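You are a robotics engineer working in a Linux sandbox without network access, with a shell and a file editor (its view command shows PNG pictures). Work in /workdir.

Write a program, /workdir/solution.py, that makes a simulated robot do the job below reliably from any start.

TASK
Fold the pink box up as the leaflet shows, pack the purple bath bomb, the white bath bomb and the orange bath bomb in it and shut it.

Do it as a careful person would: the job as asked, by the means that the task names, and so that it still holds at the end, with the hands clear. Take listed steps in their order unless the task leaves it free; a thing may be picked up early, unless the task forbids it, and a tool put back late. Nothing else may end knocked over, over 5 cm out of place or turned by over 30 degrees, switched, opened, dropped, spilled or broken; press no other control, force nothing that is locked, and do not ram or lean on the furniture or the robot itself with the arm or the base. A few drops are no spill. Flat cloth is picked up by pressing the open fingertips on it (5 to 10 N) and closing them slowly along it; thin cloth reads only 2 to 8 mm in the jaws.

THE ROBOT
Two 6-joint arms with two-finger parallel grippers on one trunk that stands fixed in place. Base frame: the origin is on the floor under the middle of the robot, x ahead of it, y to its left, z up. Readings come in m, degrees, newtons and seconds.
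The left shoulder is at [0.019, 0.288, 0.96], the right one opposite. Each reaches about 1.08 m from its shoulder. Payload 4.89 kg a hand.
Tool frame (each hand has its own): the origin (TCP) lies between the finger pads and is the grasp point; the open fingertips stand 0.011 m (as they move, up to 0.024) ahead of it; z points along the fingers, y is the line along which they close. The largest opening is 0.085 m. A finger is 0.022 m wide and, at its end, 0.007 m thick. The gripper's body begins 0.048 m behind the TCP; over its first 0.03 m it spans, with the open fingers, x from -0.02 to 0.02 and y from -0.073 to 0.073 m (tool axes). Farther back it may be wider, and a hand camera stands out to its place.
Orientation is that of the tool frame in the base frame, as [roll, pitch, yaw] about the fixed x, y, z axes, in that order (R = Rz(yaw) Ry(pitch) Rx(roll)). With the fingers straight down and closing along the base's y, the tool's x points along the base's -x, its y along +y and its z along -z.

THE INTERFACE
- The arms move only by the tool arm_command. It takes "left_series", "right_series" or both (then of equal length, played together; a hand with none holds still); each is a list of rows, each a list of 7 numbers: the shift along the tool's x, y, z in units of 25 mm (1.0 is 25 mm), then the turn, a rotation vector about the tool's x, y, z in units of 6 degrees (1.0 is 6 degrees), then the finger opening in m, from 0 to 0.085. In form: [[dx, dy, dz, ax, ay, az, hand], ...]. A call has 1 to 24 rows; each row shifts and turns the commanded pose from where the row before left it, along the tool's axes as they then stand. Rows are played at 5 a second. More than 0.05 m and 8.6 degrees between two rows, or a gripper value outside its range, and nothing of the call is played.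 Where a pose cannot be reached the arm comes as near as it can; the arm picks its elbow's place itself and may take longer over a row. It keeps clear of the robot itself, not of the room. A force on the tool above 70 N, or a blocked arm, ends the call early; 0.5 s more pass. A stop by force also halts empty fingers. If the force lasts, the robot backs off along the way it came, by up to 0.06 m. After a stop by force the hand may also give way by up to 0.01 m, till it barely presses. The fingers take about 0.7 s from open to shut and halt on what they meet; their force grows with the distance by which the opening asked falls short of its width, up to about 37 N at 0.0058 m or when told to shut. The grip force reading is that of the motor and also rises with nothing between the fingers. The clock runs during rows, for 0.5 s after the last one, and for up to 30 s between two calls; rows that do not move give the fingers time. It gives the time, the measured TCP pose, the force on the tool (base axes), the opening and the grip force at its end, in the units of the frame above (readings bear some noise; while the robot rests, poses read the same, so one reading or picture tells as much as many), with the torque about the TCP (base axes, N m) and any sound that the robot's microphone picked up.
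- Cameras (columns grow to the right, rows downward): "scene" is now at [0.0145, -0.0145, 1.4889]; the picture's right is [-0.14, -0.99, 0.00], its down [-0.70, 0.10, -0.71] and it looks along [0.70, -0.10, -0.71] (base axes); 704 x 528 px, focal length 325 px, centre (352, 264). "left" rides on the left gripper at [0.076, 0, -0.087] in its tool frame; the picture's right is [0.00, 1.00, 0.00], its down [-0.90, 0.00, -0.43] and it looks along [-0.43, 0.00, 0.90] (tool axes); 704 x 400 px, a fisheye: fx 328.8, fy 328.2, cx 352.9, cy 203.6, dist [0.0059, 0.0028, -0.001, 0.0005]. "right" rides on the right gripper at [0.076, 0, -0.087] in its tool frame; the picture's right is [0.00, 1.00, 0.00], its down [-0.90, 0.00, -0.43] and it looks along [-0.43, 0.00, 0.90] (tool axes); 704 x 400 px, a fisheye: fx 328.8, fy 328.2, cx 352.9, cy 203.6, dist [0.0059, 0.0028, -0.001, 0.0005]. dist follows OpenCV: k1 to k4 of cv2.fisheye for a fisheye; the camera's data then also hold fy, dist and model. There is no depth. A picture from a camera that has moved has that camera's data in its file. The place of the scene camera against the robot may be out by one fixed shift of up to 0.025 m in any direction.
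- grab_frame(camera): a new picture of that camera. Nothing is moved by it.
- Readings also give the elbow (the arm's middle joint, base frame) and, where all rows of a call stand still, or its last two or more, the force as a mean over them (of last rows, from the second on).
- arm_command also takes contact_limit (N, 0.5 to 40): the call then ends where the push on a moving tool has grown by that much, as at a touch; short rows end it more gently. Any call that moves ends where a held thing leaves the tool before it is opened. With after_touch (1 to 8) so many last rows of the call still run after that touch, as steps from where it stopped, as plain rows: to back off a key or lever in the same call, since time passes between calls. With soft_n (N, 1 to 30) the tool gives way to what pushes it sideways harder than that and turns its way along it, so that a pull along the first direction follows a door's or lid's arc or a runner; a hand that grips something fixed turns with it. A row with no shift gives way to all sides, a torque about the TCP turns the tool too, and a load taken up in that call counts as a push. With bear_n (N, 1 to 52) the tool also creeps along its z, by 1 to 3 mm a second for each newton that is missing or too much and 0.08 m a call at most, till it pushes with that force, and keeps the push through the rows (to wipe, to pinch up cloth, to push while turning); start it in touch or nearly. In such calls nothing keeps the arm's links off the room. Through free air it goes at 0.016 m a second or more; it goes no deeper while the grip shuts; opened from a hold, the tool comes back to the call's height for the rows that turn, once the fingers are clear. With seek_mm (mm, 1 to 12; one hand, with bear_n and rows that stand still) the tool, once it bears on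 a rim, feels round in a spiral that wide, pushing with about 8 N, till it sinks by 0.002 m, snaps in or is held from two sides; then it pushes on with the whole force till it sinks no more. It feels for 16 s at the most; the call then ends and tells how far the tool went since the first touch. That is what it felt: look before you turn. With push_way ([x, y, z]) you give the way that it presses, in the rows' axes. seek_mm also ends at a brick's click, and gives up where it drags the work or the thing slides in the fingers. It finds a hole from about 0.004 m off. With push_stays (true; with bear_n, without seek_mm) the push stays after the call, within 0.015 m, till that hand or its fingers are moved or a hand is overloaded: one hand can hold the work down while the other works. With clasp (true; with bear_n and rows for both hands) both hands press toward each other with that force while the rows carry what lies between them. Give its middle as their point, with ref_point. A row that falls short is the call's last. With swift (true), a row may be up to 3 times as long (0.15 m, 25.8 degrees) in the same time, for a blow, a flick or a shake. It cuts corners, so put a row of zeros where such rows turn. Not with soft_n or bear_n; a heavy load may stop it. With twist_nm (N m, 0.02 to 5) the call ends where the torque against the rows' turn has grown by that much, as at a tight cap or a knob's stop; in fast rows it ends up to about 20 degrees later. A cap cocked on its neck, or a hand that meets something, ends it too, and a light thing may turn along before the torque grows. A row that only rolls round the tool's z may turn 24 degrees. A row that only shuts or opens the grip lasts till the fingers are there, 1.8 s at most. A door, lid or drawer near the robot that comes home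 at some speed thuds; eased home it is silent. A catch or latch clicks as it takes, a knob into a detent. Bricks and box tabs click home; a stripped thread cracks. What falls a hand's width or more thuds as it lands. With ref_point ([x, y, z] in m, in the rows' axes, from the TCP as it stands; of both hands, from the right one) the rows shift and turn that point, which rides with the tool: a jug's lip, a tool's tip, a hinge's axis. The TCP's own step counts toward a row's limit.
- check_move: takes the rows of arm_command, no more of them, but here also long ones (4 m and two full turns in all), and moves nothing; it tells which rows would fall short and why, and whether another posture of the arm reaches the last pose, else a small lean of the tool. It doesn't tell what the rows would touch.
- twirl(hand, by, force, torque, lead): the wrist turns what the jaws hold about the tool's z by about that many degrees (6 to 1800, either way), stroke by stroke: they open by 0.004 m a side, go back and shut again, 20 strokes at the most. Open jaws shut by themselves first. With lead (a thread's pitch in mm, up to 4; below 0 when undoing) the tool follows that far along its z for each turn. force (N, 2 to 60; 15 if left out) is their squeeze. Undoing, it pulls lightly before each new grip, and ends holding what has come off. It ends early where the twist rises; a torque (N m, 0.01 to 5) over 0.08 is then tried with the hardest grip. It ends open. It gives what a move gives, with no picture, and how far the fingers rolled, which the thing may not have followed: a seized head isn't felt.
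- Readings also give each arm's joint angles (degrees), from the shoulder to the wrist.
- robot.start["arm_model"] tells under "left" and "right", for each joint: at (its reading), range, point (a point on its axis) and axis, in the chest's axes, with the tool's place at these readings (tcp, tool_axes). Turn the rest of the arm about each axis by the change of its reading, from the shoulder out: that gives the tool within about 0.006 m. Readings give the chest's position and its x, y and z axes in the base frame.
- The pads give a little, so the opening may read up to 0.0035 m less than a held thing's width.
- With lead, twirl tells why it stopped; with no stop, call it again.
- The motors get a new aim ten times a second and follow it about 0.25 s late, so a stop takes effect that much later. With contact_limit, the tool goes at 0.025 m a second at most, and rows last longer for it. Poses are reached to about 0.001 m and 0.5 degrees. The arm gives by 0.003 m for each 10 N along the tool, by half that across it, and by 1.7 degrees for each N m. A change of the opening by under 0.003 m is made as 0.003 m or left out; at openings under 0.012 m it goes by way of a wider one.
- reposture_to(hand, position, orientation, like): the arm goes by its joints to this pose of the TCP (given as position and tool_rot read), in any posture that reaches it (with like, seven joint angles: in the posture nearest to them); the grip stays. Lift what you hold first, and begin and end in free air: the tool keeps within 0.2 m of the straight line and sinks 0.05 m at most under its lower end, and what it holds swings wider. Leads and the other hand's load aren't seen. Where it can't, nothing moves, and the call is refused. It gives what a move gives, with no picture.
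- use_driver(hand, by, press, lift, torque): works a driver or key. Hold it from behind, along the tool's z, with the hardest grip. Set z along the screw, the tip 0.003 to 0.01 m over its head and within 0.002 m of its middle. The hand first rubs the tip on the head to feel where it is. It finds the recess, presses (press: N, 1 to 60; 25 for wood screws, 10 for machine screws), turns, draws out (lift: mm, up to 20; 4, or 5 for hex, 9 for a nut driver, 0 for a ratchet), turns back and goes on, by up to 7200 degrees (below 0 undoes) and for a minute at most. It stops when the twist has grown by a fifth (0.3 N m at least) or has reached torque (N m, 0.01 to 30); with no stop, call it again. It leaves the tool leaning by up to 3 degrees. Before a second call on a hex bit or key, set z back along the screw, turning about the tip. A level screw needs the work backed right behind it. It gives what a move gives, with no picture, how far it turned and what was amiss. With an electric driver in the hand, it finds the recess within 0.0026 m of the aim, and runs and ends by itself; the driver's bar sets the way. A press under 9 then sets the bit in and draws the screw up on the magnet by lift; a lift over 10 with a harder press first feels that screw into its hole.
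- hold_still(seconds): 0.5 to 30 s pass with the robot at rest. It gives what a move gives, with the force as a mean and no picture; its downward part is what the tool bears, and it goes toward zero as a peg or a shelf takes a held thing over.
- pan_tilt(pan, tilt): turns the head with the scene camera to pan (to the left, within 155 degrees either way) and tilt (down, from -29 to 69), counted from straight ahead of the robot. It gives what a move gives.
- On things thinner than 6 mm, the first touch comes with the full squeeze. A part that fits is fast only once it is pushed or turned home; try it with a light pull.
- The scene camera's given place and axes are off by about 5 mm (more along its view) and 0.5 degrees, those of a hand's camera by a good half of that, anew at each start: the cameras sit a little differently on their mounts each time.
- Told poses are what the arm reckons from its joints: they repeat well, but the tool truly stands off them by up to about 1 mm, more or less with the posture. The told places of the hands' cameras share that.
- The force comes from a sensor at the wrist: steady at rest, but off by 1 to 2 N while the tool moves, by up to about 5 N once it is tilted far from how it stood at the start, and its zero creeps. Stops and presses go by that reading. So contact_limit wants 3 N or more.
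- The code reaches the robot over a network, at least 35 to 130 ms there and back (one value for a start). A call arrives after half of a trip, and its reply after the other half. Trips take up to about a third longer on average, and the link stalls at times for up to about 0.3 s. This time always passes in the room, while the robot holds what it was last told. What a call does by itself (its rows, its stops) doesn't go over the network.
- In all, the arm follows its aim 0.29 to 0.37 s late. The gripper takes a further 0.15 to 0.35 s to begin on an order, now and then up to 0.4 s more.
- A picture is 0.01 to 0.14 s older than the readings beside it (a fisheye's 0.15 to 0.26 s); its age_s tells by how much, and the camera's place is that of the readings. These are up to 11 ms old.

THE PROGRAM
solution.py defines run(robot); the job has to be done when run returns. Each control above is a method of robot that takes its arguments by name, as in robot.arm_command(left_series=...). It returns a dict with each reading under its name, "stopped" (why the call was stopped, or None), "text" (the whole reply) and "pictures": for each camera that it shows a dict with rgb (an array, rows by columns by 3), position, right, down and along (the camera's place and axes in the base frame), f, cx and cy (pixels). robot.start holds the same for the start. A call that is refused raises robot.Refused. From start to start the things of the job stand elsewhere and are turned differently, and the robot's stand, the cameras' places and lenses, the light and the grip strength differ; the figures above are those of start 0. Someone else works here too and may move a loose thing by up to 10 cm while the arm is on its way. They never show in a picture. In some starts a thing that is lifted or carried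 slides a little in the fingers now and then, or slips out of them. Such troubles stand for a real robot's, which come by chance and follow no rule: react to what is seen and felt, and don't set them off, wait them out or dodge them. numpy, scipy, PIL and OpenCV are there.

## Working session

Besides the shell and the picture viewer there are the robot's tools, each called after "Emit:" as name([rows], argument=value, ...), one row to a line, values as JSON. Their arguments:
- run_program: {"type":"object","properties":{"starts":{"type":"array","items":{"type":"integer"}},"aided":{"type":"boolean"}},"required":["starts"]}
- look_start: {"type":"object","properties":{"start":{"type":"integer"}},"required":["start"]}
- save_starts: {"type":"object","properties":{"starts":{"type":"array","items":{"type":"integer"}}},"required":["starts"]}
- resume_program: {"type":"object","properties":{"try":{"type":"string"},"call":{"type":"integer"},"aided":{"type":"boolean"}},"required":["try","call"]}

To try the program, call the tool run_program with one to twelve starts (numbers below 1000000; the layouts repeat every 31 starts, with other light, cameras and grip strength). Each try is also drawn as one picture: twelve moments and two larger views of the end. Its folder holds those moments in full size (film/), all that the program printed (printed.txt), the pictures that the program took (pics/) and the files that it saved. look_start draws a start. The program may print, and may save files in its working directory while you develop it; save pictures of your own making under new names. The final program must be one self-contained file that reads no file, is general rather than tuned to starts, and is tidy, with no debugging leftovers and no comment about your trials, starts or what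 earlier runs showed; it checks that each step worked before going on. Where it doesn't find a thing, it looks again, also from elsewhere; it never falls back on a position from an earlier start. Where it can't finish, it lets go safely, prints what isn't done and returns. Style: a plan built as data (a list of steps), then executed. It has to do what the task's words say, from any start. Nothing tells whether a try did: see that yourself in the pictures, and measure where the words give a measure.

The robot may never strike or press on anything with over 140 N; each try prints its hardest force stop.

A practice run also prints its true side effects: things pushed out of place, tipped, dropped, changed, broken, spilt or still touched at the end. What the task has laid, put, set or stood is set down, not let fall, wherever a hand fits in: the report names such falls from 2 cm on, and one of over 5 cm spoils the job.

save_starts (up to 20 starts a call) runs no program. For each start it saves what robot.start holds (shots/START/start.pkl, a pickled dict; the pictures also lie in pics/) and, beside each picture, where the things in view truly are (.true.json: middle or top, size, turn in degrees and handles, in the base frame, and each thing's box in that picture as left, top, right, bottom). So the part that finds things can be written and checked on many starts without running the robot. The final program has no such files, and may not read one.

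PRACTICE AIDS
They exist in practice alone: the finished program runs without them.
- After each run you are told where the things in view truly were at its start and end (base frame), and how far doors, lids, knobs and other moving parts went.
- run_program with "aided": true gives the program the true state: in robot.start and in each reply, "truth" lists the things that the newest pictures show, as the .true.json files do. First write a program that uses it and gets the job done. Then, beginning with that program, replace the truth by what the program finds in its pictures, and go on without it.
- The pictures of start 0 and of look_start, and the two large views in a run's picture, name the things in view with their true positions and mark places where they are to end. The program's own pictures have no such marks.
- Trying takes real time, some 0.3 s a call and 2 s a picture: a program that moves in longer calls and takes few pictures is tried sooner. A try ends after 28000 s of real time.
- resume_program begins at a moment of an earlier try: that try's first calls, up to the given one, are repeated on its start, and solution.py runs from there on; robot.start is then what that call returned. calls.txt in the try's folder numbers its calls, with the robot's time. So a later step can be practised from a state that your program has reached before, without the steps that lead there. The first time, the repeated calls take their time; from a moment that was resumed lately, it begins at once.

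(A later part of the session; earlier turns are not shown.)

```bash
cd /workdir && ./build && cat src/z_dev.py | head -140
```

```text
1913 lines 98521 bytes

# ================= development overlay
import sys, pickle, time, traceback
np.set_printoptions(precision=4, suppress=True, linewidth=200)
_log = open('log.txt', 'w')
def L(*a):
    _log.write(' '.join(str(x) for x in a) + '\n'); _log.flush()
DEV = dict(job=None, calls=0, T={}, seen=[], pics=[], strict=STRICT, t0=time.time())
TN = {'near side': 'left side', 'far side': 'right side', 'near wing': 'left lid wing', 'far wing': 'right lid wing', 'flap': 'lid flap',
      **{f'{w} {e} ear': f"{'left' if w == 'near' else 'right'} {e} ear" for w in ('near', 'far') for e in ('back', 'front')},
      **{n: n for n in ('front wall', 'wall top', 'inner wall', 'back wall', 'lid')}}
AB = {n: ''.join(w[0] for w in n.split()) if ' ' in n else n for n in PANELS}
AB.update({'front wall': 'FW', 'back wall': 'BW'})
def _v(a, k=1000, d=1): return '[' + ' '.join(f'{x * k:.{d}f}' for x in a) + ']'
def _note(r):
    t = r.get('truth')
    if t:
        if isinstance(t, dict): t = t.get('things', t)
        for k in t: DEV['T'][k['name']] = k
        DEV['seen'] = [k['name'] for k in t]
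def true_angles():
    return {n: DEV['T']['pink box ' + t]['now'] for n, t in TN.items() if 'pink box ' + t in DEV['seen']}
def true_frame():
    T = DEV['T']
    if 'pink box' not in DEV['seen']: return None
    b = T['pink box']; A = [(0, 0)]; B = [b['centre'][:2]]; ta = true_angles()
    loc = {'back wall': (0, .0866), 'front wall': (0, -.0865), 'left side': (-.0815, 0), 'right side': (.0815, 0)}
    if abs(ta.get('back wall', 9)) < 2:
        loc['lid'] = (0, .1377)
        if abs(ta.get('lid', 9)) < 2: loc['lid flap'] = (0, .3008)
    for k, v in loc.items():
        if 'pink box ' + k in DEV['seen']: A.append(v); B.append(T['pink box ' + k]['pivot'][:2])
    A = np.array(A); B = np.array(B); yaw = b['yaw']
    if len(A) > 2:
        a = A - A.mean(0); bb = B - B.mean(0); yaw = np.degrees(np.arctan2((a[:, 0] * bb[:, 1] - a[:, 1] * bb[:, 0]).sum(), (a * bb).sum()))
    return Frame(*(B.mean(0) - rot(Z, yaw)[:2, :2] @ A.mean(0)), 0.74, yaw)
class Spy:
    def __init__(s, r): s._r = r; s.start = r.start; s.Refused = r.Refused; s.prev = {}
    def __getattr__(s, name):
        f = getattr(s._r, name)
        def call(**kw):
            r = f(**kw); DEV['calls'] += 1; _note(r); job = DEV['job']
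            if name in ('arm_command', 'hold_still') and job:
                fr = sys._getframe(1); names = []
                while fr and fr.f_code.co_name != 'carry_out':
                    if fr.f_code.co_name not in ('play', 'move', 'shift', 'wrapped'): names.append(fr.f_code.co_name)
                    fr = fr.f_back
                job.arms.last = r; o = ''
                for h in [h for h in HANDS if h + '_series' in kw or r['stopped']] or HANDS:
                    tip = job.arms.tip(h)
                    o += f" {h[0]}{_v(job.box.local(tip))} F{_v(job.box.axes.T @ job.arms.force(h), 1)} g{job.arms.gap(h) * 1000:.0f}"
                ta = true_angles(); ch = {AB[n]: round(a) for n, a in ta.items() if abs(a - s.prev.get(n, 0)) > 0.9}
                s.prev.update({n: a for n, a in ta.items() if AB[n] in ch})
                tf = true_frame(); d = job.box.local(tf.origin) if tf else None
                if tf and (np.linalg.norm(d[:2]) > 0.002 or abs(wrap(tf.yaw - job.box.yaw)) > 0.8): o += f" box{_v(d[:2])}{wrap(tf.yaw - job.box.yaw):.1f}"
                ex = [x[:160] for x in r['text'].split('\n') if x and not x.startswith(('time_s', 'left_', 'right_', 'chest', 'head pan', 'left joints', 'right joints'))]
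                L(f"  {DEV['calls']} {r['time_s']:.0f}s {'<'.join(names[:2])}{o}", ' '.join(f'{k}:{v}' for k, v in ch.items()), *ex)
            return r
        return call
def _wrap(name, after=None, before=None):
    f = getattr(Job, name)
    def wrapped(self, *a, **k):
        if before: before(self, *a, **k)
        t = time.process_time(); r = f(self, *a, **k); DEV['dt'] = time.process_time() - t
        if after: after(self, r, *a, **k)
        return r
    setattr(Job, name, wrapped)
def _cmp(job, tag):
    tf, ta = true_frame(), true_angles(); o = f"@({job.state['x']:.3f},{job.state['y']:.3f},{job.state['z']:.4f},{job.state['yaw']:.1f})"
    if tf: o += f" err{_v(tf.local(job.box.origin))}{wrap(job.box.yaw - tf.yaw):.2f}"
    L(f" * {tag} {o}", ' '.join(f"{AB[n]}:{job.state[n]:.0f}" + (f"/{ta[n]:.0f}" if n in ta and abs(ta[n] - job.state[n]) > 1 else '') for n in TN if abs(job.state[n]) > 1 or abs(ta.get(n, 0)) > 2), f"cpu{DEV['dt']:.1f}")
def _pic(job, p, cam):
    tf = true_frame()
    DEV['pics'].append(dict(call=DEV['calls'], cam=cam, last={k: v for k, v in job.arms.last.items() if k not in ('pictures', 'truth')}, data={k: v for k, v in p.data.items() if k != 'rgb'},
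                            png=cv2.imencode('.png', p.data['rgb'])[1], state=dict(job.state), bombs={c: tuple(b) for c, b in job.bombs.items()}, carrying=bool(job.carrying),
                            angles=true_angles(), frame=tf and (*tf.origin, tf.yaw), truth={n: DEV['T'][n] for n in DEV['seen'] if 'bomb' in n}))
_wrap('picture', _pic)
_misfit = misfit
def misfit(p, s):
    DEV['mis'] = _misfit(p, s); return DEV['mis']
def _seen(job, r, p, loose=False):
    _cmp(job, f"see {p.camera} {'ok' if r else 'BAD'} mis{DEV['mis']:.3f}")
_wrap('see_box', _seen, lambda job, *a, **k: DEV['pics'][-1].update(searches=job.shapes))
def _bombs(job, *a):
    o = ''
    for c, b in job.bombs.items():
        t = DEV['T'].get(c + ' bath bomb'); o += f" {c[0]}{_v(job.box.local(b.middle)[:2], d=0)}{'' if b.whole else 'part'}"
        if t: o += f"e{_v((b.middle - t['centre'])[:2], d=0)}" + (f"tilt{t['tilt']}" if t['tilt'] else '')
    L(' * bombs' + o)
_wrap('see_bombs', lambda job, r, *a: r and _bombs(job)); _wrap('overview', _bombs)
def _surv(job, r):
    _cmp(job, 'survey'); L(' * mounts', *[_v([job.state[k] for k in mount(c)][:3]) + _v([job.state[k] for k in mount(c)][3:], 1, 3) for c in CAMERA_SPREADS], 'table', job.table.frame.origin, job.table.frame.yaw, np.round(job.table.ends, 2))
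_wrap('survey', _surv)
_wrap('slide', before=lambda job, g: L(' * slide to', g.origin, round(g.yaw, 1)))
_wrap('drag', before=lambda job, g: L(' * drag to', g.origin, round(g.yaw, 1)))
_wrap('recover', before=lambda job: L(' * recover'))
_wrap('pick', before=lambda job, c, g: L(f' * pick {c} az{g.azimuth:.0f} lean{g.lean} w{g.width * 1000:.0f}'))
_wrap('carry', before=lambda job, goal: L(f' * carry to {_v(job.box.local(goal.middle))} az{goal.azimuth - job.box.yaw:.0f}'))
def _save(job, index):
    d = {k: v for k, v in job.__dict__.items() if k not in ('robot', 'arms', 'stages', 'table', 'held', 'bombs')}
    d['table'] = job.table and dict(job.table.__dict__, frame=(*job.table.frame.origin, job.table.frame.yaw))
    d['held'] = next((k for k, v in globals().items() if k.startswith('HOLD_') and v is job.held), None)
    d['bombs'] = {c: tuple(b) for c, b in job.bombs.items()}; d['aim'] = dict(job.arms.aim); d['index'] = index; d['calls'] = DEV['calls']; d['model'] = job.robot.start['arm_model']
    DEV.setdefault('saves', {})[DEV['calls']] = pickle.loads(pickle.dumps(d))
def _load(job, d):
    d = dict(d); job.arms.aim = d.pop('aim'); DEV['calls'] = d.pop('calls'); index = d.pop('index'); job.robot.start = dict(job.robot.start, arm_model=d.pop('model'))
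    t = d.pop('table')
    if t: job.table = Table.__new__(Table); job.table.__dict__.update(t, frame=Frame(*t['frame']))
    h = d.pop('held'); job.held = h and globals()[h]; job.bombs = {c: Bomb(*b) for c, b in d.pop('bombs').items()}
    job.__dict__.update(d); return index
class Halt(Exception): pass
def _step(i, step):
    def action(job, *a):
        _save(job, i); L(f"== {i} {step.title} (call {DEV['calls']}, real {time.time() - DEV['t0']:.0f}s)")
        if STOP is not None and i >= STOP: raise Halt
        try: getattr(Job, step.action.__name__)(job, *a)
        except Exception as e:
            L('!! ' + type(e).__name__, e)
            if not isinstance(e, (Trouble, Halt)): L(traceback.format_exc()[-900:])
            if DEV['strict'] and not isinstance(e, Retry): raise Halt
            raise
    return step._replace(action=action)
_run, _init = run, Job.__init__
def run(robot):
    global PLAN
    _note(robot.start); spy = Spy(robot); PLAN = [_step(i, s) for i, s in enumerate(PLAN)]
    saved = RESUME and pickle.loads(__import__('zlib').decompress(__import__('base64').b85decode(RESUME)))
    if saved: PLAN = PLAN[saved['index']:]
    def init(job, r):
        _init(job, r); DEV['job'] = job
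        if saved: _load(job, saved)
    Job.__init__ = init
    try: _run(spy)
    except Halt: pass
    except Exception: L(traceback.format_exc()); raise
    finally:
        L(f"== end real {time.time() - DEV['t0']:.0f}s", {AB[n]: a for n, a in true_angles().items()})
        pickle.dump(dict(pics=DEV['pics'], saves=DEV.get('saves'), model=spy.start.get('arm_model')), open('dev.pkl', 'wb'))
```

Emit:
run_program(starts=[58,59,60,61,32,34,36,31], aided=true)

```text
start 58: the program ran to its end; ended at 718 s after 283 calls; force stops 0; side effects: none; picture: runs/063_start58/film.png
truly, at the start (base frame, m): pink box middle [0.85, 0.187, 0.741], turned -7.0 degrees; purple bath bomb middle [0.747, -0.164, 0.75], turned 111.0 degrees; pink box inside top [0.851, 0.189, 0.743], turned -7.0 degrees; white bath bomb middle [0.838, -0.109, 0.751], turned -85.0 degrees; orange bath bomb middle [0.888, -0.204, 0.75], turned -48.0 degrees; pink box left side middle [0.744, 0.2, 0.741], turned to -0.0 degrees (shut 90.0, open 0.0); pink box left back ear middle [0.758, 0.311, 0.741], turned to 0.0 degrees (shut 90.0, open 0.0); pink box left front ear middle [0.73, 0.088, 0.741], turned to -0.0 degrees (shut 90.0, open 0.0); pink box left lid wing middle [0.781, 0.42, 0.741], turned to 0.0 degrees (shut 90.0, open 0.0); pink box back wall middle [0.864, 0.298, 0.741], turned to -0.0 degrees (shut 90.0, open 0.0); pink box lid middle [0.877, 0.405, 0.741], turned to 0.0 degrees (shut 90.0, open 0.0); pink box front wall middle [0.837, 0.076, 0.741], turned to -0.0 degrees (shut 90.0, open 0.0); pink box wall top middle [0.833, 0.047, 0.741], turned to -0.0 degrees (shut 90.0, open 0.0); pink box inner wall middle [0.83, 0.019, 0.741], turned to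 -0.0 degrees (shut 90.0, open 0.0); pink box right back ear middle [0.97, 0.285, 0.741], turned to 0.0 degrees (shut 90.0, open 0.0); pink box right side middle [0.957, 0.174, 0.741], turned to -0.0 degrees (shut 90.0, open 0.0)
truly, at the end (base frame, m): pink box inside top [0.727, 0.117, 0.743], turned 1.0 degrees; pink box left back ear middle [0.673, 0.198, 0.767], turned to 89.8 degrees (shut 90.0, open 0.0); pink box back wall middle [0.726, 0.202, 0.767], turned to 90.3 degrees (shut 90.0, open 0.0); pink box left lid wing middle [0.649, 0.117, 0.769], turned to 87.9 degrees (shut 90.0, open 0.0); pink box left side middle [0.645, 0.115, 0.767], turned to 89.5 degrees (shut 90.0, open 0.0); pink box lid middle [0.726, 0.12, 0.789], turned to 92.3 degrees (shut 90.0, open 0.0)
truly, parts that move: pink box left side turns from 90 (shut) to 0 (open) degrees: -0 at the start, -0 to 149.6 on the way, 89.5 at the end; pink box left back ear turns from 90 (shut) to 0 (open) degrees: 0 at the start, -40.1 to 153.2 on the way, 89.8 at the end; pink box left front ear turns from 90 (shut) to 0 (open) degrees: -0 at the start, -40.1 to 159.7 on the way, 89.6 at the end; pink box left lid wing turns from 90 (shut) to 0 (open) degrees: 0 at the start, 0 to 107.8 on the way, 87.9 at the end; pink box back wall turns from 90 (shut) to 0 (open) degrees: -0 at the start, -2.4 to 90.5 on the way, 90.3 at the end; pink box lid turns from 90 (shut) to 0 (open) degrees: 0 at the start, -0.4 to 92.3 on the way, 92.3 at the end; pink box front wall turns from 90 (shut) to 0 (open) degrees: -0 at the start, -0.5 to 90.6 on the way, 89.5 at the end; pink box wall top turns from 90 (shut) to 0 (open) degrees: -0 at the start, -0.3 to 82.8 on the way, 82 at the end
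The box is folded, packed and shut.

start 59: the program ran to its end; ended at 697 s after 286 calls; force stops 0; side effects: none; picture: runs/063_start59/film.png
truly, at the start (base frame, m): pink box middle [0.824, 0.124, 0.741], turned 10.0 degrees; purple bath bomb middle [0.713, -0.235, 0.75], turned -102.0 degrees; pink box inside top [0.824, 0.126, 0.743], turned 10.0 degrees; white bath bomb middle [0.735, -0.116, 0.751], turned 175.0 degrees; orange bath bomb middle [0.811, -0.169, 0.75], turned 175.0 degrees; pink box left back ear middle [0.699, 0.215, 0.741], turned to 0.0 degrees (shut 90.0, open 0.0); pink box left lid wing middle [0.689, 0.325, 0.741], turned to 0.0 degrees (shut 90.0, open 0.0); pink box left side middle [0.719, 0.105, 0.741], turned to -0.0 degrees (shut 90.0, open 0.0); pink box back wall middle [0.804, 0.234, 0.741], turned to -0.0 degrees (shut 90.0, open 0.0); pink box lid middle [0.785, 0.34, 0.741], turned to 0.0 degrees (shut 90.0, open 0.0); pink box left front ear middle [0.739, -0.006, 0.741], turned to -0.0 degrees (shut 90.0, open 0.0); pink box lid flap middle [0.766, 0.44, 0.741], turned to 0.0 degrees (shut 90.0, open 0.0); pink box front wall middle [0.844, 0.013, 0.741], turned to -0.0 degrees (shut 90.0, open 0.0); pink box right lid wing middle [0.879, 0.36, 0.741], turned to 0.0 degrees (shut 90.0, open 0.0); pink box right back ear middle [0.909, 0.253, 0.741], turned to 0.0 degrees (shut 90.0, open 0.0); pink box inner wall middle [0.854, -0.043, 0.741], turned to -0.0 degrees (shut 90.0, open 0.0)
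truly, at the end (base frame, m): pink box inside top [0.691, 0.144, 0.743], turned 2.0 degrees; pink box back wall middle [0.687, 0.229, 0.767], turned to 90.4 degrees (shut 90.0, open 0.0); pink box lid middle [0.691, 0.147, 0.789], turned to 92.2 degrees (shut 90.0, open 0.0); pink box left lid wing middle [0.613, 0.141, 0.769], turned to 87.9 degrees (shut 90.0, open 0.0); pink box left side middle [0.609, 0.139, 0.767], turned to 89.5 degrees (shut 90.0, open 0.0)
truly, parts that move: pink box left back ear turns from 90 (shut) to 0 (open) degrees: 0 at the start, -41.2 to 154.3 on the way, 89.9 at the end; pink box left lid wing turns from 90 (shut) to 0 (open) degrees: 0 at the start, 0 to 104.7 on the way, 87.9 at the end; pink box left side turns from 90 (shut) to 0 (open) degrees: -0 at the start, -0 to 149.9 on the way, 89.5 at the end; pink box back wall turns from 90 (shut) to 0 (open) degrees: -0 at the start, -0.2 to 90.5 on the way, 90.4 at the end; pink box lid turns from 90 (shut) to 0 (open) degrees: 0 at the start, -0.5 to 92.2 on the way, 92.2 at the end; pink box left front ear turns from 90 (shut) to 0 (open) degrees: -0 at the start, -41.3 to 157.2 on the way, 89.6 at the end; pink box lid flap turns from 90 (shut) to 0 (open) degrees: 0 at the start, 0 to 166.2 on the way, 99.4 at the end; pink box front wall turns from 90 (shut) to 0 (open) degrees: -0 at the start, -0.3 to 90.6 on the way, 89.5 at the end
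The box is folded, packed and shut.

start 60: the program ran to its end; ended at 698 s after 284 calls; force stops 0; side effects: none; picture: runs/063_start60/film.png
truly, at the start (base frame, m): pink box middle [0.735, 0.131, 0.741], turned 9.0 degrees; purple bath bomb middle [0.912, -0.14, 0.75], turned -11.0 degrees; pink box inside top [0.735, 0.133, 0.743], turned 9.0 degrees; white bath bomb middle [0.836, -0.152, 0.751], turned 87.0 degrees; orange bath bomb middle [0.933, 0.022, 0.75], turned -145.0 degrees; pink box left back ear middle [0.612, 0.225, 0.741], turned to 0.0 degrees (shut 90.0, open 0.0); pink box left lid wing middle [0.605, 0.336, 0.741], turned to 0.0 degrees (shut 90.0, open 0.0); pink box left side middle [0.629, 0.115, 0.741], turned to -0.0 degrees (shut 90.0, open 0.0); pink box lid middle [0.701, 0.348, 0.741], turned to 0.0 degrees (shut 90.0, open 0.0); pink box back wall middle [0.718, 0.242, 0.741], turned to -0.0 degrees (shut 90.0, open 0.0); pink box inner wall middle [0.761, -0.036, 0.741], turned to -0.0 degrees (shut 90.0, open 0.0); pink box left front ear middle [0.647, 0.003, 0.741], turned to -0.0 degrees (shut 90.0, open 0.0); pink box wall top middle [0.757, -0.008, 0.741], turned to -0.0 degrees (shut 90.0, open 0.0); pink box lid flap middle [0.685, 0.449, 0.741], turned to 0.0 degrees (shut 90.0, open 0.0); pink box front wall middle [0.752, 0.02, 0.741], turned to -0.0 degrees (shut 90.0, open 0.0); pink box right lid wing middle [0.796, 0.366, 0.741], turned to 0.0 degrees (shut 90.0, open 0.0)
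truly, at the end (base frame, m): pink box inside top [0.711, 0.118, 0.743], turned 3.0 degrees; pink box left back ear middle [0.654, 0.197, 0.767], turned to 89.9 degrees (shut 90.0, open 0.0); pink box back wall middle [0.707, 0.203, 0.767], turned to 90.4 degrees (shut 90.0, open 0.0); pink box left lid wing middle [0.633, 0.115, 0.769], turned to 87.9 degrees (shut 90.0, open 0.0); pink box lid middle [0.711, 0.121, 0.789], turned to 92.1 degrees (shut 90.0, open 0.0); pink box left side middle [0.629, 0.113, 0.767], turned to 89.5 degrees (shut 90.0, open 0.0)
truly, parts that move: pink box left back ear turns from 90 (shut) to 0 (open) degrees: 0 at the start, -43.1 to 152.2 on the way, 89.9 at the end; pink box left lid wing turns from 90 (shut) to 0 (open) degrees: 0 at the start, 0 to 102.4 on the way, 87.9 at the end; pink box left side turns from 90 (shut) to 0 (open) degrees: -0 at the start, -0 to 150.4 on the way, 89.5 at the end; pink box lid turns from 90 (shut) to 0 (open) degrees: 0 at the start, -0.4 to 92.4 on the way, 92.1 at the end; pink box back wall turns from 90 (shut) to 0 (open) degrees: -0 at the start, -0.3 to 90.5 on the way, 90.4 at the end; pink box inner wall turns from 90 (shut) to 0 (open) degrees: -0 at the start, -0 to 134.7 on the way, 98.5 at the end; pink box left front ear turns from 90 (shut) to 0 (open) degrees: -0 at the start, -43.2 to 155.9 on the way, 89.6 at the end; pink box wall top turns from 90 (shut) to 0 (open) degrees: -0 at the start, -0.3 to 82.4 on the way, 80.6 at the end
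The box is folded, packed and shut.

start 61: the program ran to its end; ended at 779 s after 328 calls; force stops 0; side effects: none; picture: runs/063_start61/film.png
truly, at the start (base frame, m): pink box middle [0.859, 0.238, 0.741], turned -4.0 degrees; purple bath bomb middle [0.833, -0.02, 0.75], turned -159.0 degrees; pink box inside top [0.859, 0.24, 0.743], turned -4.0 degrees; white bath bomb middle [0.739, -0.046, 0.751], turned -175.0 degrees; orange bath bomb middle [1.032, -0.178, 0.75], turned -84.0 degrees; pink box left back ear middle [0.76, 0.357, 0.741], turned to 0.0 degrees (shut 90.0, open 0.0); pink box left side middle [0.752, 0.246, 0.741], turned to -0.0 degrees (shut 90.0, open 0.0); pink box left lid wing middle [0.778, 0.467, 0.741], turned to 0.0 degrees (shut 90.0, open 0.0); pink box left front ear middle [0.744, 0.133, 0.741], turned to -0.0 degrees (shut 90.0, open 0.0); pink box back wall middle [0.867, 0.35, 0.741], turned to -0.0 degrees (shut 90.0, open 0.0); pink box lid middle [0.875, 0.457, 0.741], turned to 0.0 degrees (shut 90.0, open 0.0); pink box front wall middle [0.851, 0.126, 0.741], turned to -0.0 degrees (shut 90.0, open 0.0); pink box wall top middle [0.849, 0.097, 0.741], turned to -0.0 degrees (shut 90.0, open 0.0)
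truly, at the end (base frame, m): pink box inside top [0.742, 0.089, 0.743], turned 0.0 degrees; pink box left back ear middle [0.689, 0.17, 0.767], turned to 89.8 degrees (shut 90.0, open 0.0); pink box back wall middle [0.742, 0.173, 0.767], turned to 90.3 degrees (shut 90.0, open 0.0); pink box left lid wing middle [0.664, 0.09, 0.769], turned to 87.9 degrees (shut 90.0, open 0.0); pink box left side middle [0.66, 0.087, 0.767], turned to 89.5 degrees (shut 90.0, open 0.0); pink box lid middle [0.742, 0.092, 0.789], turned to 92.3 degrees (shut 90.0, open 0.0)
truly, parts that move: pink box left back ear turns from 90 (shut) to 0 (open) degrees: 0 at the start, -41.8 to 151.8 on the way, 89.8 at the end; pink box left side turns from 90 (shut) to 0 (open) degrees: -0 at the start, -0 to 150 on the way, 89.5 at the end; pink box left lid wing turns from 90 (shut) to 0 (open) degrees: 0 at the start, 0 to 103.9 on the way, 87.9 at the end; pink box left front ear turns from 90 (shut) to 0 (open) degrees: -0 at the start, -41.9 to 155.4 on the way, 89.6 at the end; pink box back wall turns from 90 (shut) to 0 (open) degrees: -0 at the start, -0.2 to 90.5 on the way, 90.3 at the end; pink box lid turns from 90 (shut) to 0 (open) degrees: 0 at the start, -0.5 to 92.3 on the way, 92.3 at the end; pink box front wall turns from 90 (shut) to 0 (open) degrees: -0 at the start, -0.6 to 90.6 on the way, 89.5 at the end; pink box wall top turns from 90 (shut) to 0 (open) degrees: -0 at the start, -0.3 to 82 on the way, 80.7 at the end
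The box is folded, packed and shut.

start 32: the program ran to its end; ended at 658 s after 265 calls; force stops 0; side effects: none; picture: runs/063_start32/film.png
truly, at the start (base frame, m): pink box middle [0.752, -0.011, 0.741], turned 1.0 degrees; purple bath bomb middle [0.678, -0.289, 0.75], turned 148.0 degrees; pink box inside top [0.752, -0.009, 0.743], turned 1.0 degrees; white bath bomb middle [0.838, -0.285, 0.751], turned -41.0 degrees; orange bath bomb middle [0.955, -0.172, 0.75], turned 141.0 degrees; pink box left back ear middle [0.643, 0.099, 0.741], turned to 0.0 degrees (shut 90.0, open 0.0); pink box left lid wing middle [0.652, 0.21, 0.741], turned to 0.0 degrees (shut 90.0, open 0.0); pink box left side middle [0.645, -0.013, 0.741], turned to -0.0 degrees (shut 90.0, open 0.0); pink box back wall middle [0.75, 0.101, 0.741], turned to -0.0 degrees (shut 90.0, open 0.0); pink box lid middle [0.749, 0.208, 0.741], turned to 0.0 degrees (shut 90.0, open 0.0); pink box lid flap middle [0.747, 0.311, 0.741], turned to 0.0 degrees (shut 90.0, open 0.0); pink box left front ear middle [0.647, -0.125, 0.741], turned to -0.0 degrees (shut 90.0, open 0.0); pink box right lid wing middle [0.845, 0.213, 0.741], turned to 0.0 degrees (shut 90.0, open 0.0); pink box right back ear middle [0.857, 0.102, 0.741], turned to 0.0 degrees (shut 90.0, open 0.0); pink box front wall middle [0.754, -0.123, 0.741], turned to -0.0 degrees (shut 90.0, open 0.0)
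truly, at the end (base frame, m): pink box inside top [0.717, 0.004, 0.743], turned 1.0 degrees
truly, parts that move: pink box left back ear turns from 90 (shut) to 0 (open) degrees: 0 at the start, -40.1 to 152.7 on the way, 89.9 at the end; pink box left lid wing turns from 90 (shut) to 0 (open) degrees: 0 at the start, 0 to 100.7 on the way, 87.9 at the end; pink box left side turns from 90 (shut) to 0 (open) degrees: -0 at the start, -0 to 149.6 on the way, 89.5 at the end; pink box back wall turns from 90 (shut) to 0 (open) degrees: -0 at the start, -0.4 to 90.5 on the way, 90.5 at the end; pink box lid turns from 90 (shut) to 0 (open) degrees: 0 at the start, -0.4 to 92.2 on the way, 92.2 at the end; pink box lid flap turns from 90 (shut) to 0 (open) degrees: 0 at the start, 0 to 166.4 on the way, 99.5 at the end; pink box left front ear turns from 90 (shut) to 0 (open) degrees: -0 at the start, -40.2 to 156.2 on the way, 89.6 at the end; pink box right lid wing turns from 90 (shut) to 0 (open) degrees: 0 at the start, 0 to 156.7 on the way, 91.4 at the end
The box is folded, packed and shut.

start 34: the program ran to its end; ended at 767 s after 344 calls; force stops 0; side effects: none; picture: runs/063_start34/film.png
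truly, at the start (base frame, m): pink box middle [0.759, 0.107, 0.741], turned 25.0 degrees; purple bath bomb middle [0.726, -0.166, 0.75], turned 56.0 degrees; pink box inside top [0.759, 0.109, 0.743], turned 25.0 degrees; white bath bomb middle [0.632, -0.119, 0.751], turned 132.0 degrees; orange bath bomb middle [0.874, -0.141, 0.75], turned 18.0 degrees; pink box left back ear middle [0.615, 0.164, 0.741], turned to 0.0 degrees (shut 90.0, open 0.0); pink box left lid wing middle [0.578, 0.269, 0.741], turned to 0.0 degrees (shut 90.0, open 0.0); pink box back wall middle [0.712, 0.209, 0.741], turned to -0.0 degrees (shut 90.0, open 0.0); pink box left side middle [0.662, 0.062, 0.741], turned to -0.0 degrees (shut 90.0, open 0.0); pink box lid middle [0.667, 0.306, 0.741], turned to 0.0 degrees (shut 90.0, open 0.0); pink box left front ear middle [0.71, -0.04, 0.741], turned to -0.0 degrees (shut 90.0, open 0.0); pink box inner wall middle [0.831, -0.047, 0.741], turned to -0.0 degrees (shut 90.0, open 0.0); pink box lid flap middle [0.624, 0.399, 0.741], turned to 0.0 degrees (shut 90.0, open 0.0); pink box wall top middle [0.819, -0.021, 0.741], turned to -0.0 degrees (shut 90.0, open 0.0); pink box right back ear middle [0.81, 0.254, 0.741], turned to 0.0 degrees (shut 90.0, open 0.0); pink box right lid wing middle [0.754, 0.35, 0.741], turned to 0.0 degrees (shut 90.0, open 0.0)
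truly, at the end (base frame, m): pink box inside top [0.686, 0.157, 0.743], turned 7.0 degrees; pink box back wall middle [0.675, 0.241, 0.767], turned to 90.2 degrees (shut 90.0, open 0.0); pink box lid middle [0.686, 0.16, 0.789], turned to 92.3 degrees (shut 90.0, open 0.0); pink box left lid wing middle [0.609, 0.148, 0.769], turned to 87.9 degrees (shut 90.0, open 0.0); pink box left side middle [0.605, 0.145, 0.767], turned to 89.5 degrees (shut 90.0, open 0.0)
truly, parts that move: pink box left back ear turns from 90 (shut) to 0 (open) degrees: 0 at the start, -37.6 to 152.5 on the way, 89.8 at the end; pink box left lid wing turns from 90 (shut) to 0 (open) degrees: 0 at the start, -0.2 to 106.7 on the way, 87.9 at the end; pink box back wall turns from 90 (shut) to 0 (open) degrees: -0 at the start, -0.2 to 90.5 on the way, 90.2 at the end; pink box left side turns from 90 (shut) to 0 (open) degrees: -0 at the start, -0 to 149 on the way, 89.5 at the end; pink box lid turns from 90 (shut) to 0 (open) degrees: 0 at the start, -0.4 to 92.3 on the way, 92.3 at the end; pink box left front ear turns from 90 (shut) to 0 (open) degrees: -0 at the start, -37.7 to 154.9 on the way, 89.6 at the end; pink box inner wall turns from 90 (shut) to 0 (open) degrees: -0 at the start, -0 to 134.5 on the way, 97.1 at the end; pink box lid flap turns from 90 (shut) to 0 (open) degrees: 0 at the start, 0 to 165.5 on the way, 98.5 at the end
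The box is folded, packed and shut.

start 36: the program ran to its end; ended at 786 s after 336 calls; force stops 0; side effects: none; picture: runs/063_start36/film.png
truly, at the start (base frame, m): pink box middle [0.76, 0.071, 0.741], turned 31.0 degrees; purple bath bomb middle [0.703, -0.198, 0.75], turned -72.0 degrees; pink box inside top [0.759, 0.073, 0.743], turned 31.0 degrees; white bath bomb middle [0.825, -0.185, 0.751], turned 148.0 degrees; orange bath bomb middle [1.004, -0.127, 0.75], turned -159.0 degrees; pink box right lid wing middle [0.727, 0.312, 0.741], turned to 0.0 degrees (shut 90.0, open 0.0); pink box lid middle [0.646, 0.258, 0.741], turned to -0.0 degrees (shut 90.0, open 0.0); pink box right back ear middle [0.793, 0.222, 0.741], turned to 0.0 degrees (shut 90.0, open 0.0); pink box back wall middle [0.702, 0.167, 0.741], turned to -0.0 degrees (shut 90.0, open 0.0); pink box lid flap middle [0.593, 0.346, 0.741], turned to 0.0 degrees (shut 90.0, open 0.0); pink box left lid wing middle [0.562, 0.211, 0.741], turned to 0.0 degrees (shut 90.0, open 0.0); pink box left back ear middle [0.611, 0.111, 0.741], turned to 0.0 degrees (shut 90.0, open 0.0); pink box right side middle [0.852, 0.127, 0.741], turned to -0.0 degrees (shut 90.0, open 0.0); pink box left side middle [0.669, 0.015, 0.741], turned to 0.0 degrees (shut 90.0, open 0.0); leaflet middle [1.057, 0.286, 0.873], turned -88.0 degrees; pink box right front ear middle [0.91, 0.031, 0.741], turned to -0.0 degrees (shut 90.0, open 0.0)
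truly, at the end (base frame, m): pink box inside top [0.711, 0.078, 0.743], turned 7.0 degrees; pink box left back ear middle [0.648, 0.152, 0.767], turned to 89.9 degrees (shut 90.0, open 0.0); pink box back wall middle [0.7, 0.162, 0.767], turned to 90.4 degrees (shut 90.0, open 0.0)
truly, parts that move: pink box right lid wing turns from 90 (shut) to 0 (open) degrees: 0 at the start, 0 to 153.6 on the way, 91.1 at the end; pink box lid turns from 90 (shut) to 0 (open) degrees: -0 at the start, -0.4 to 92.1 on the way, 92.1 at the end; pink box right back ear turns from 90 (shut) to 0 (open) degrees: 0 at the start, -26.6 to 149.9 on the way, 89.9 at the end; pink box back wall turns from 90 (shut) to 0 (open) degrees: -0 at the start, -0.2 to 90.5 on the way, 90.4 at the end; pink box lid flap turns from 90 (shut) to 0 (open) degrees: 0 at the start, 0 to 164.7 on the way, 98.4 at the end; pink box left lid wing turns from 90 (shut) to 0 (open) degrees: 0 at the start, 0 to 104.7 on the way, 87.9 at the end; pink box left back ear turns from 90 (shut) to 0 (open) degrees: 0 at the start, -47.4 to 153.9 on the way, 89.9 at the end; pink box right side turns from 90 (shut) to 0 (open) degrees: -0 at the start, -0 to 145.8 on the way, 89.8 at the end
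The box is folded, packed and shut.

start 31: the program ran to its end; ended at 632 s after 254 calls; force stops 0; side effects: none; picture: runs/063_start31/film.png
truly, at the start (base frame, m): pink box middle [0.73, 0.008, 0.741], turned -15.0 degrees; purple bath bomb middle [0.673, -0.277, 0.75], turned 125.0 degrees; pink box inside top [0.73, 0.01, 0.743], turned -15.0 degrees; white bath bomb middle [0.818, -0.364, 0.751], turned 29.0 degrees; orange bath bomb middle [0.861, -0.237, 0.75], turned 94.0 degrees; pink box left side middle [0.626, 0.036, 0.741], turned to -0.0 degrees (shut 90.0, open 0.0); pink box left back ear middle [0.655, 0.144, 0.741], turned to 0.0 degrees (shut 90.0, open 0.0); pink box back wall middle [0.759, 0.116, 0.741], turned to -0.0 degrees (shut 90.0, open 0.0); pink box left front ear middle [0.597, -0.073, 0.741], turned to -0.0 degrees (shut 90.0, open 0.0); pink box left lid wing middle [0.694, 0.248, 0.741], turned to 0.0 degrees (shut 90.0, open 0.0); pink box front wall middle [0.701, -0.101, 0.741], turned to -0.0 degrees (shut 90.0, open 0.0); pink box lid middle [0.787, 0.22, 0.741], turned to 0.0 degrees (shut 90.0, open 0.0); pink box wall top middle [0.693, -0.128, 0.741], turned to -0.0 degrees (shut 90.0, open 0.0); pink box right side middle [0.833, -0.02, 0.741], turned to -0.0 degrees (shut 90.0, open 0.0); pink box right back ear middle [0.862, 0.088, 0.741], turned to 0.0 degrees (shut 90.0, open 0.0); pink box inner wall middle [0.686, -0.156, 0.741], turned to -0.0 degrees (shut 90.0, open 0.0)
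truly, at the end (base frame, m): pink box inside top [0.717, 0.016, 0.743], turned -4.0 degrees
truly, parts that move: pink box left side turns from 90 (shut) to 0 (open) degrees: -0 at the start, -0 to 148.1 on the way, 89.5 at the end; pink box left back ear turns from 90 (shut) to 0 (open) degrees: 0 at the start, -33.6 to 152 on the way, 89.9 at the end; pink box back wall turns from 90 (shut) to 0 (open) degrees: -0 at the start, -0.2 to 90.5 on the way, 90.4 at the end; pink box left front ear turns from 90 (shut) to 0 (open) degrees: -0 at the start, -33.7 to 156.3 on the way, 89.6 at the end; pink box left lid wing turns from 90 (shut) to 0 (open) degrees: 0 at the start, 0 to 99.9 on the way, 87.9 at the end; pink box front wall turns from 90 (shut) to 0 (open) degrees: -0 at the start, -0.8 to 90.5 on the way, 89.5 at the end; pink box lid turns from 90 (shut) to 0 (open) degrees: 0 at the start, -0.4 to 92.1 on the way, 92.1 at the end; pink box wall top turns from 90 (shut) to 0 (open) degrees: -0 at the start, -0.3 to 81.8 on the way, 81 at the end
The box is folded, packed and shut.
```

```bash
cd /workdir && ./sm 63 | grep -v "slide to" | cut -c1-170
```

```text
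#### 063_start31 The box is folded, packed and shut.
   632s == end real 1227s {}
#### 063_start32 The box is folded, packed and shut.
   658s == end real 1244s {}
#### 063_start34 The box is folded, packed and shut.
   1  (call 22)  * see left BAD mis0.086 @(0.690,0.157,0.7399,5.2) err[-25.2 16.4 -0.1]-7.76  cpu0.1
   9  (call 153) !! Retry the near wing slipped off the finger
   9  (call 170) !! Retry the finger does not find the edge of the card
   9  (call 196) !! Retry the finger does not find the edge of the card
   767s == end real 1396s {'ns': 89.5, 'nw': 87.9, 'nbe': 89.8, 'fbe': 90.3, 'BW': 90.2, 'lid': 92.3}
#### 063_start36 The box is folded, packed and shut.
   1  (call 22)  * see left BAD mis0.122 @(0.700,0.081,0.7399,-0.2) err[-31.2 10.8 -0.1]-12.42  cpu0.1
   1  (call 22) !! Trouble the box has moved
   9  (call 155) !! Retry the near wing slipped off the finger
   10 (call 193) !! Retry the far wing slipped off the finger
   786s == end real 1438s {'nbe': 89.9, 'fbe': 89.9, 'BW': 90.4}
#### 063_start58 The box is folded, packed and shut.
   1  (call 22)  * see left BAD mis0.044 @(0.731,0.117,0.7394,-0.0) err[-22.6 -12.1 -0.6]2.23  cpu0.1
   4  (call 91) !! Retry the near back ear stands at only 3 degrees
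   718s == end real 1269s {'ns': 89.5, 'nw': 87.9, 'nbe': 89.8, 'fbe': 89.8, 'BW': 90.3, 'lid': 92.3}
#### 063_start59 The box is folded, packed and shut.
   1  (call 22)  * see left BAD mis0.033 @(0.693,0.143,0.7398,-0.3) err[-27.6 4.8 -0.2]-2.06  cpu0.1
   10 (call 164) !! Retry the far wing slipped off the finger
   697s == end real 1290s {'ns': 89.5, 'nw': 87.9, 'nbe': 89.9, 'fbe': 89.9, 'BW': 90.4, 'lid': 92.2}
#### 063_start60 The box is folded, packed and shut.
   17 (call 263) !! Retry the lid does not stay shut
   698s == end real 1261s {'ns': 89.5, 'nw': 87.9, 'nbe': 89.9, 'fbe': 89.9, 'BW': 90.4, 'lid': 92.1}
#### 063_start61 The box is folded, packed and shut.
   1  (call 22)  * see left BAD mis0.127 @(0.730,0.208,0.7397,-0.2) err[-30.6 -8.1 -0.3]2.42  cpu0.2
   9  (call 161)  * drag to [0.7418 0.0875 0.7397] -0.2
   9  (call 161) !! Retry the near wing slipped off the finger
   10 (call 210) !! Retry the far wing slipped off the finger
   779s == end real 1343s {'ns': 89.5, 'nw': 87.9, 'nbe': 89.8, 'fbe': 89.8, 'BW': 90.3, 'lid': 92.3}
```

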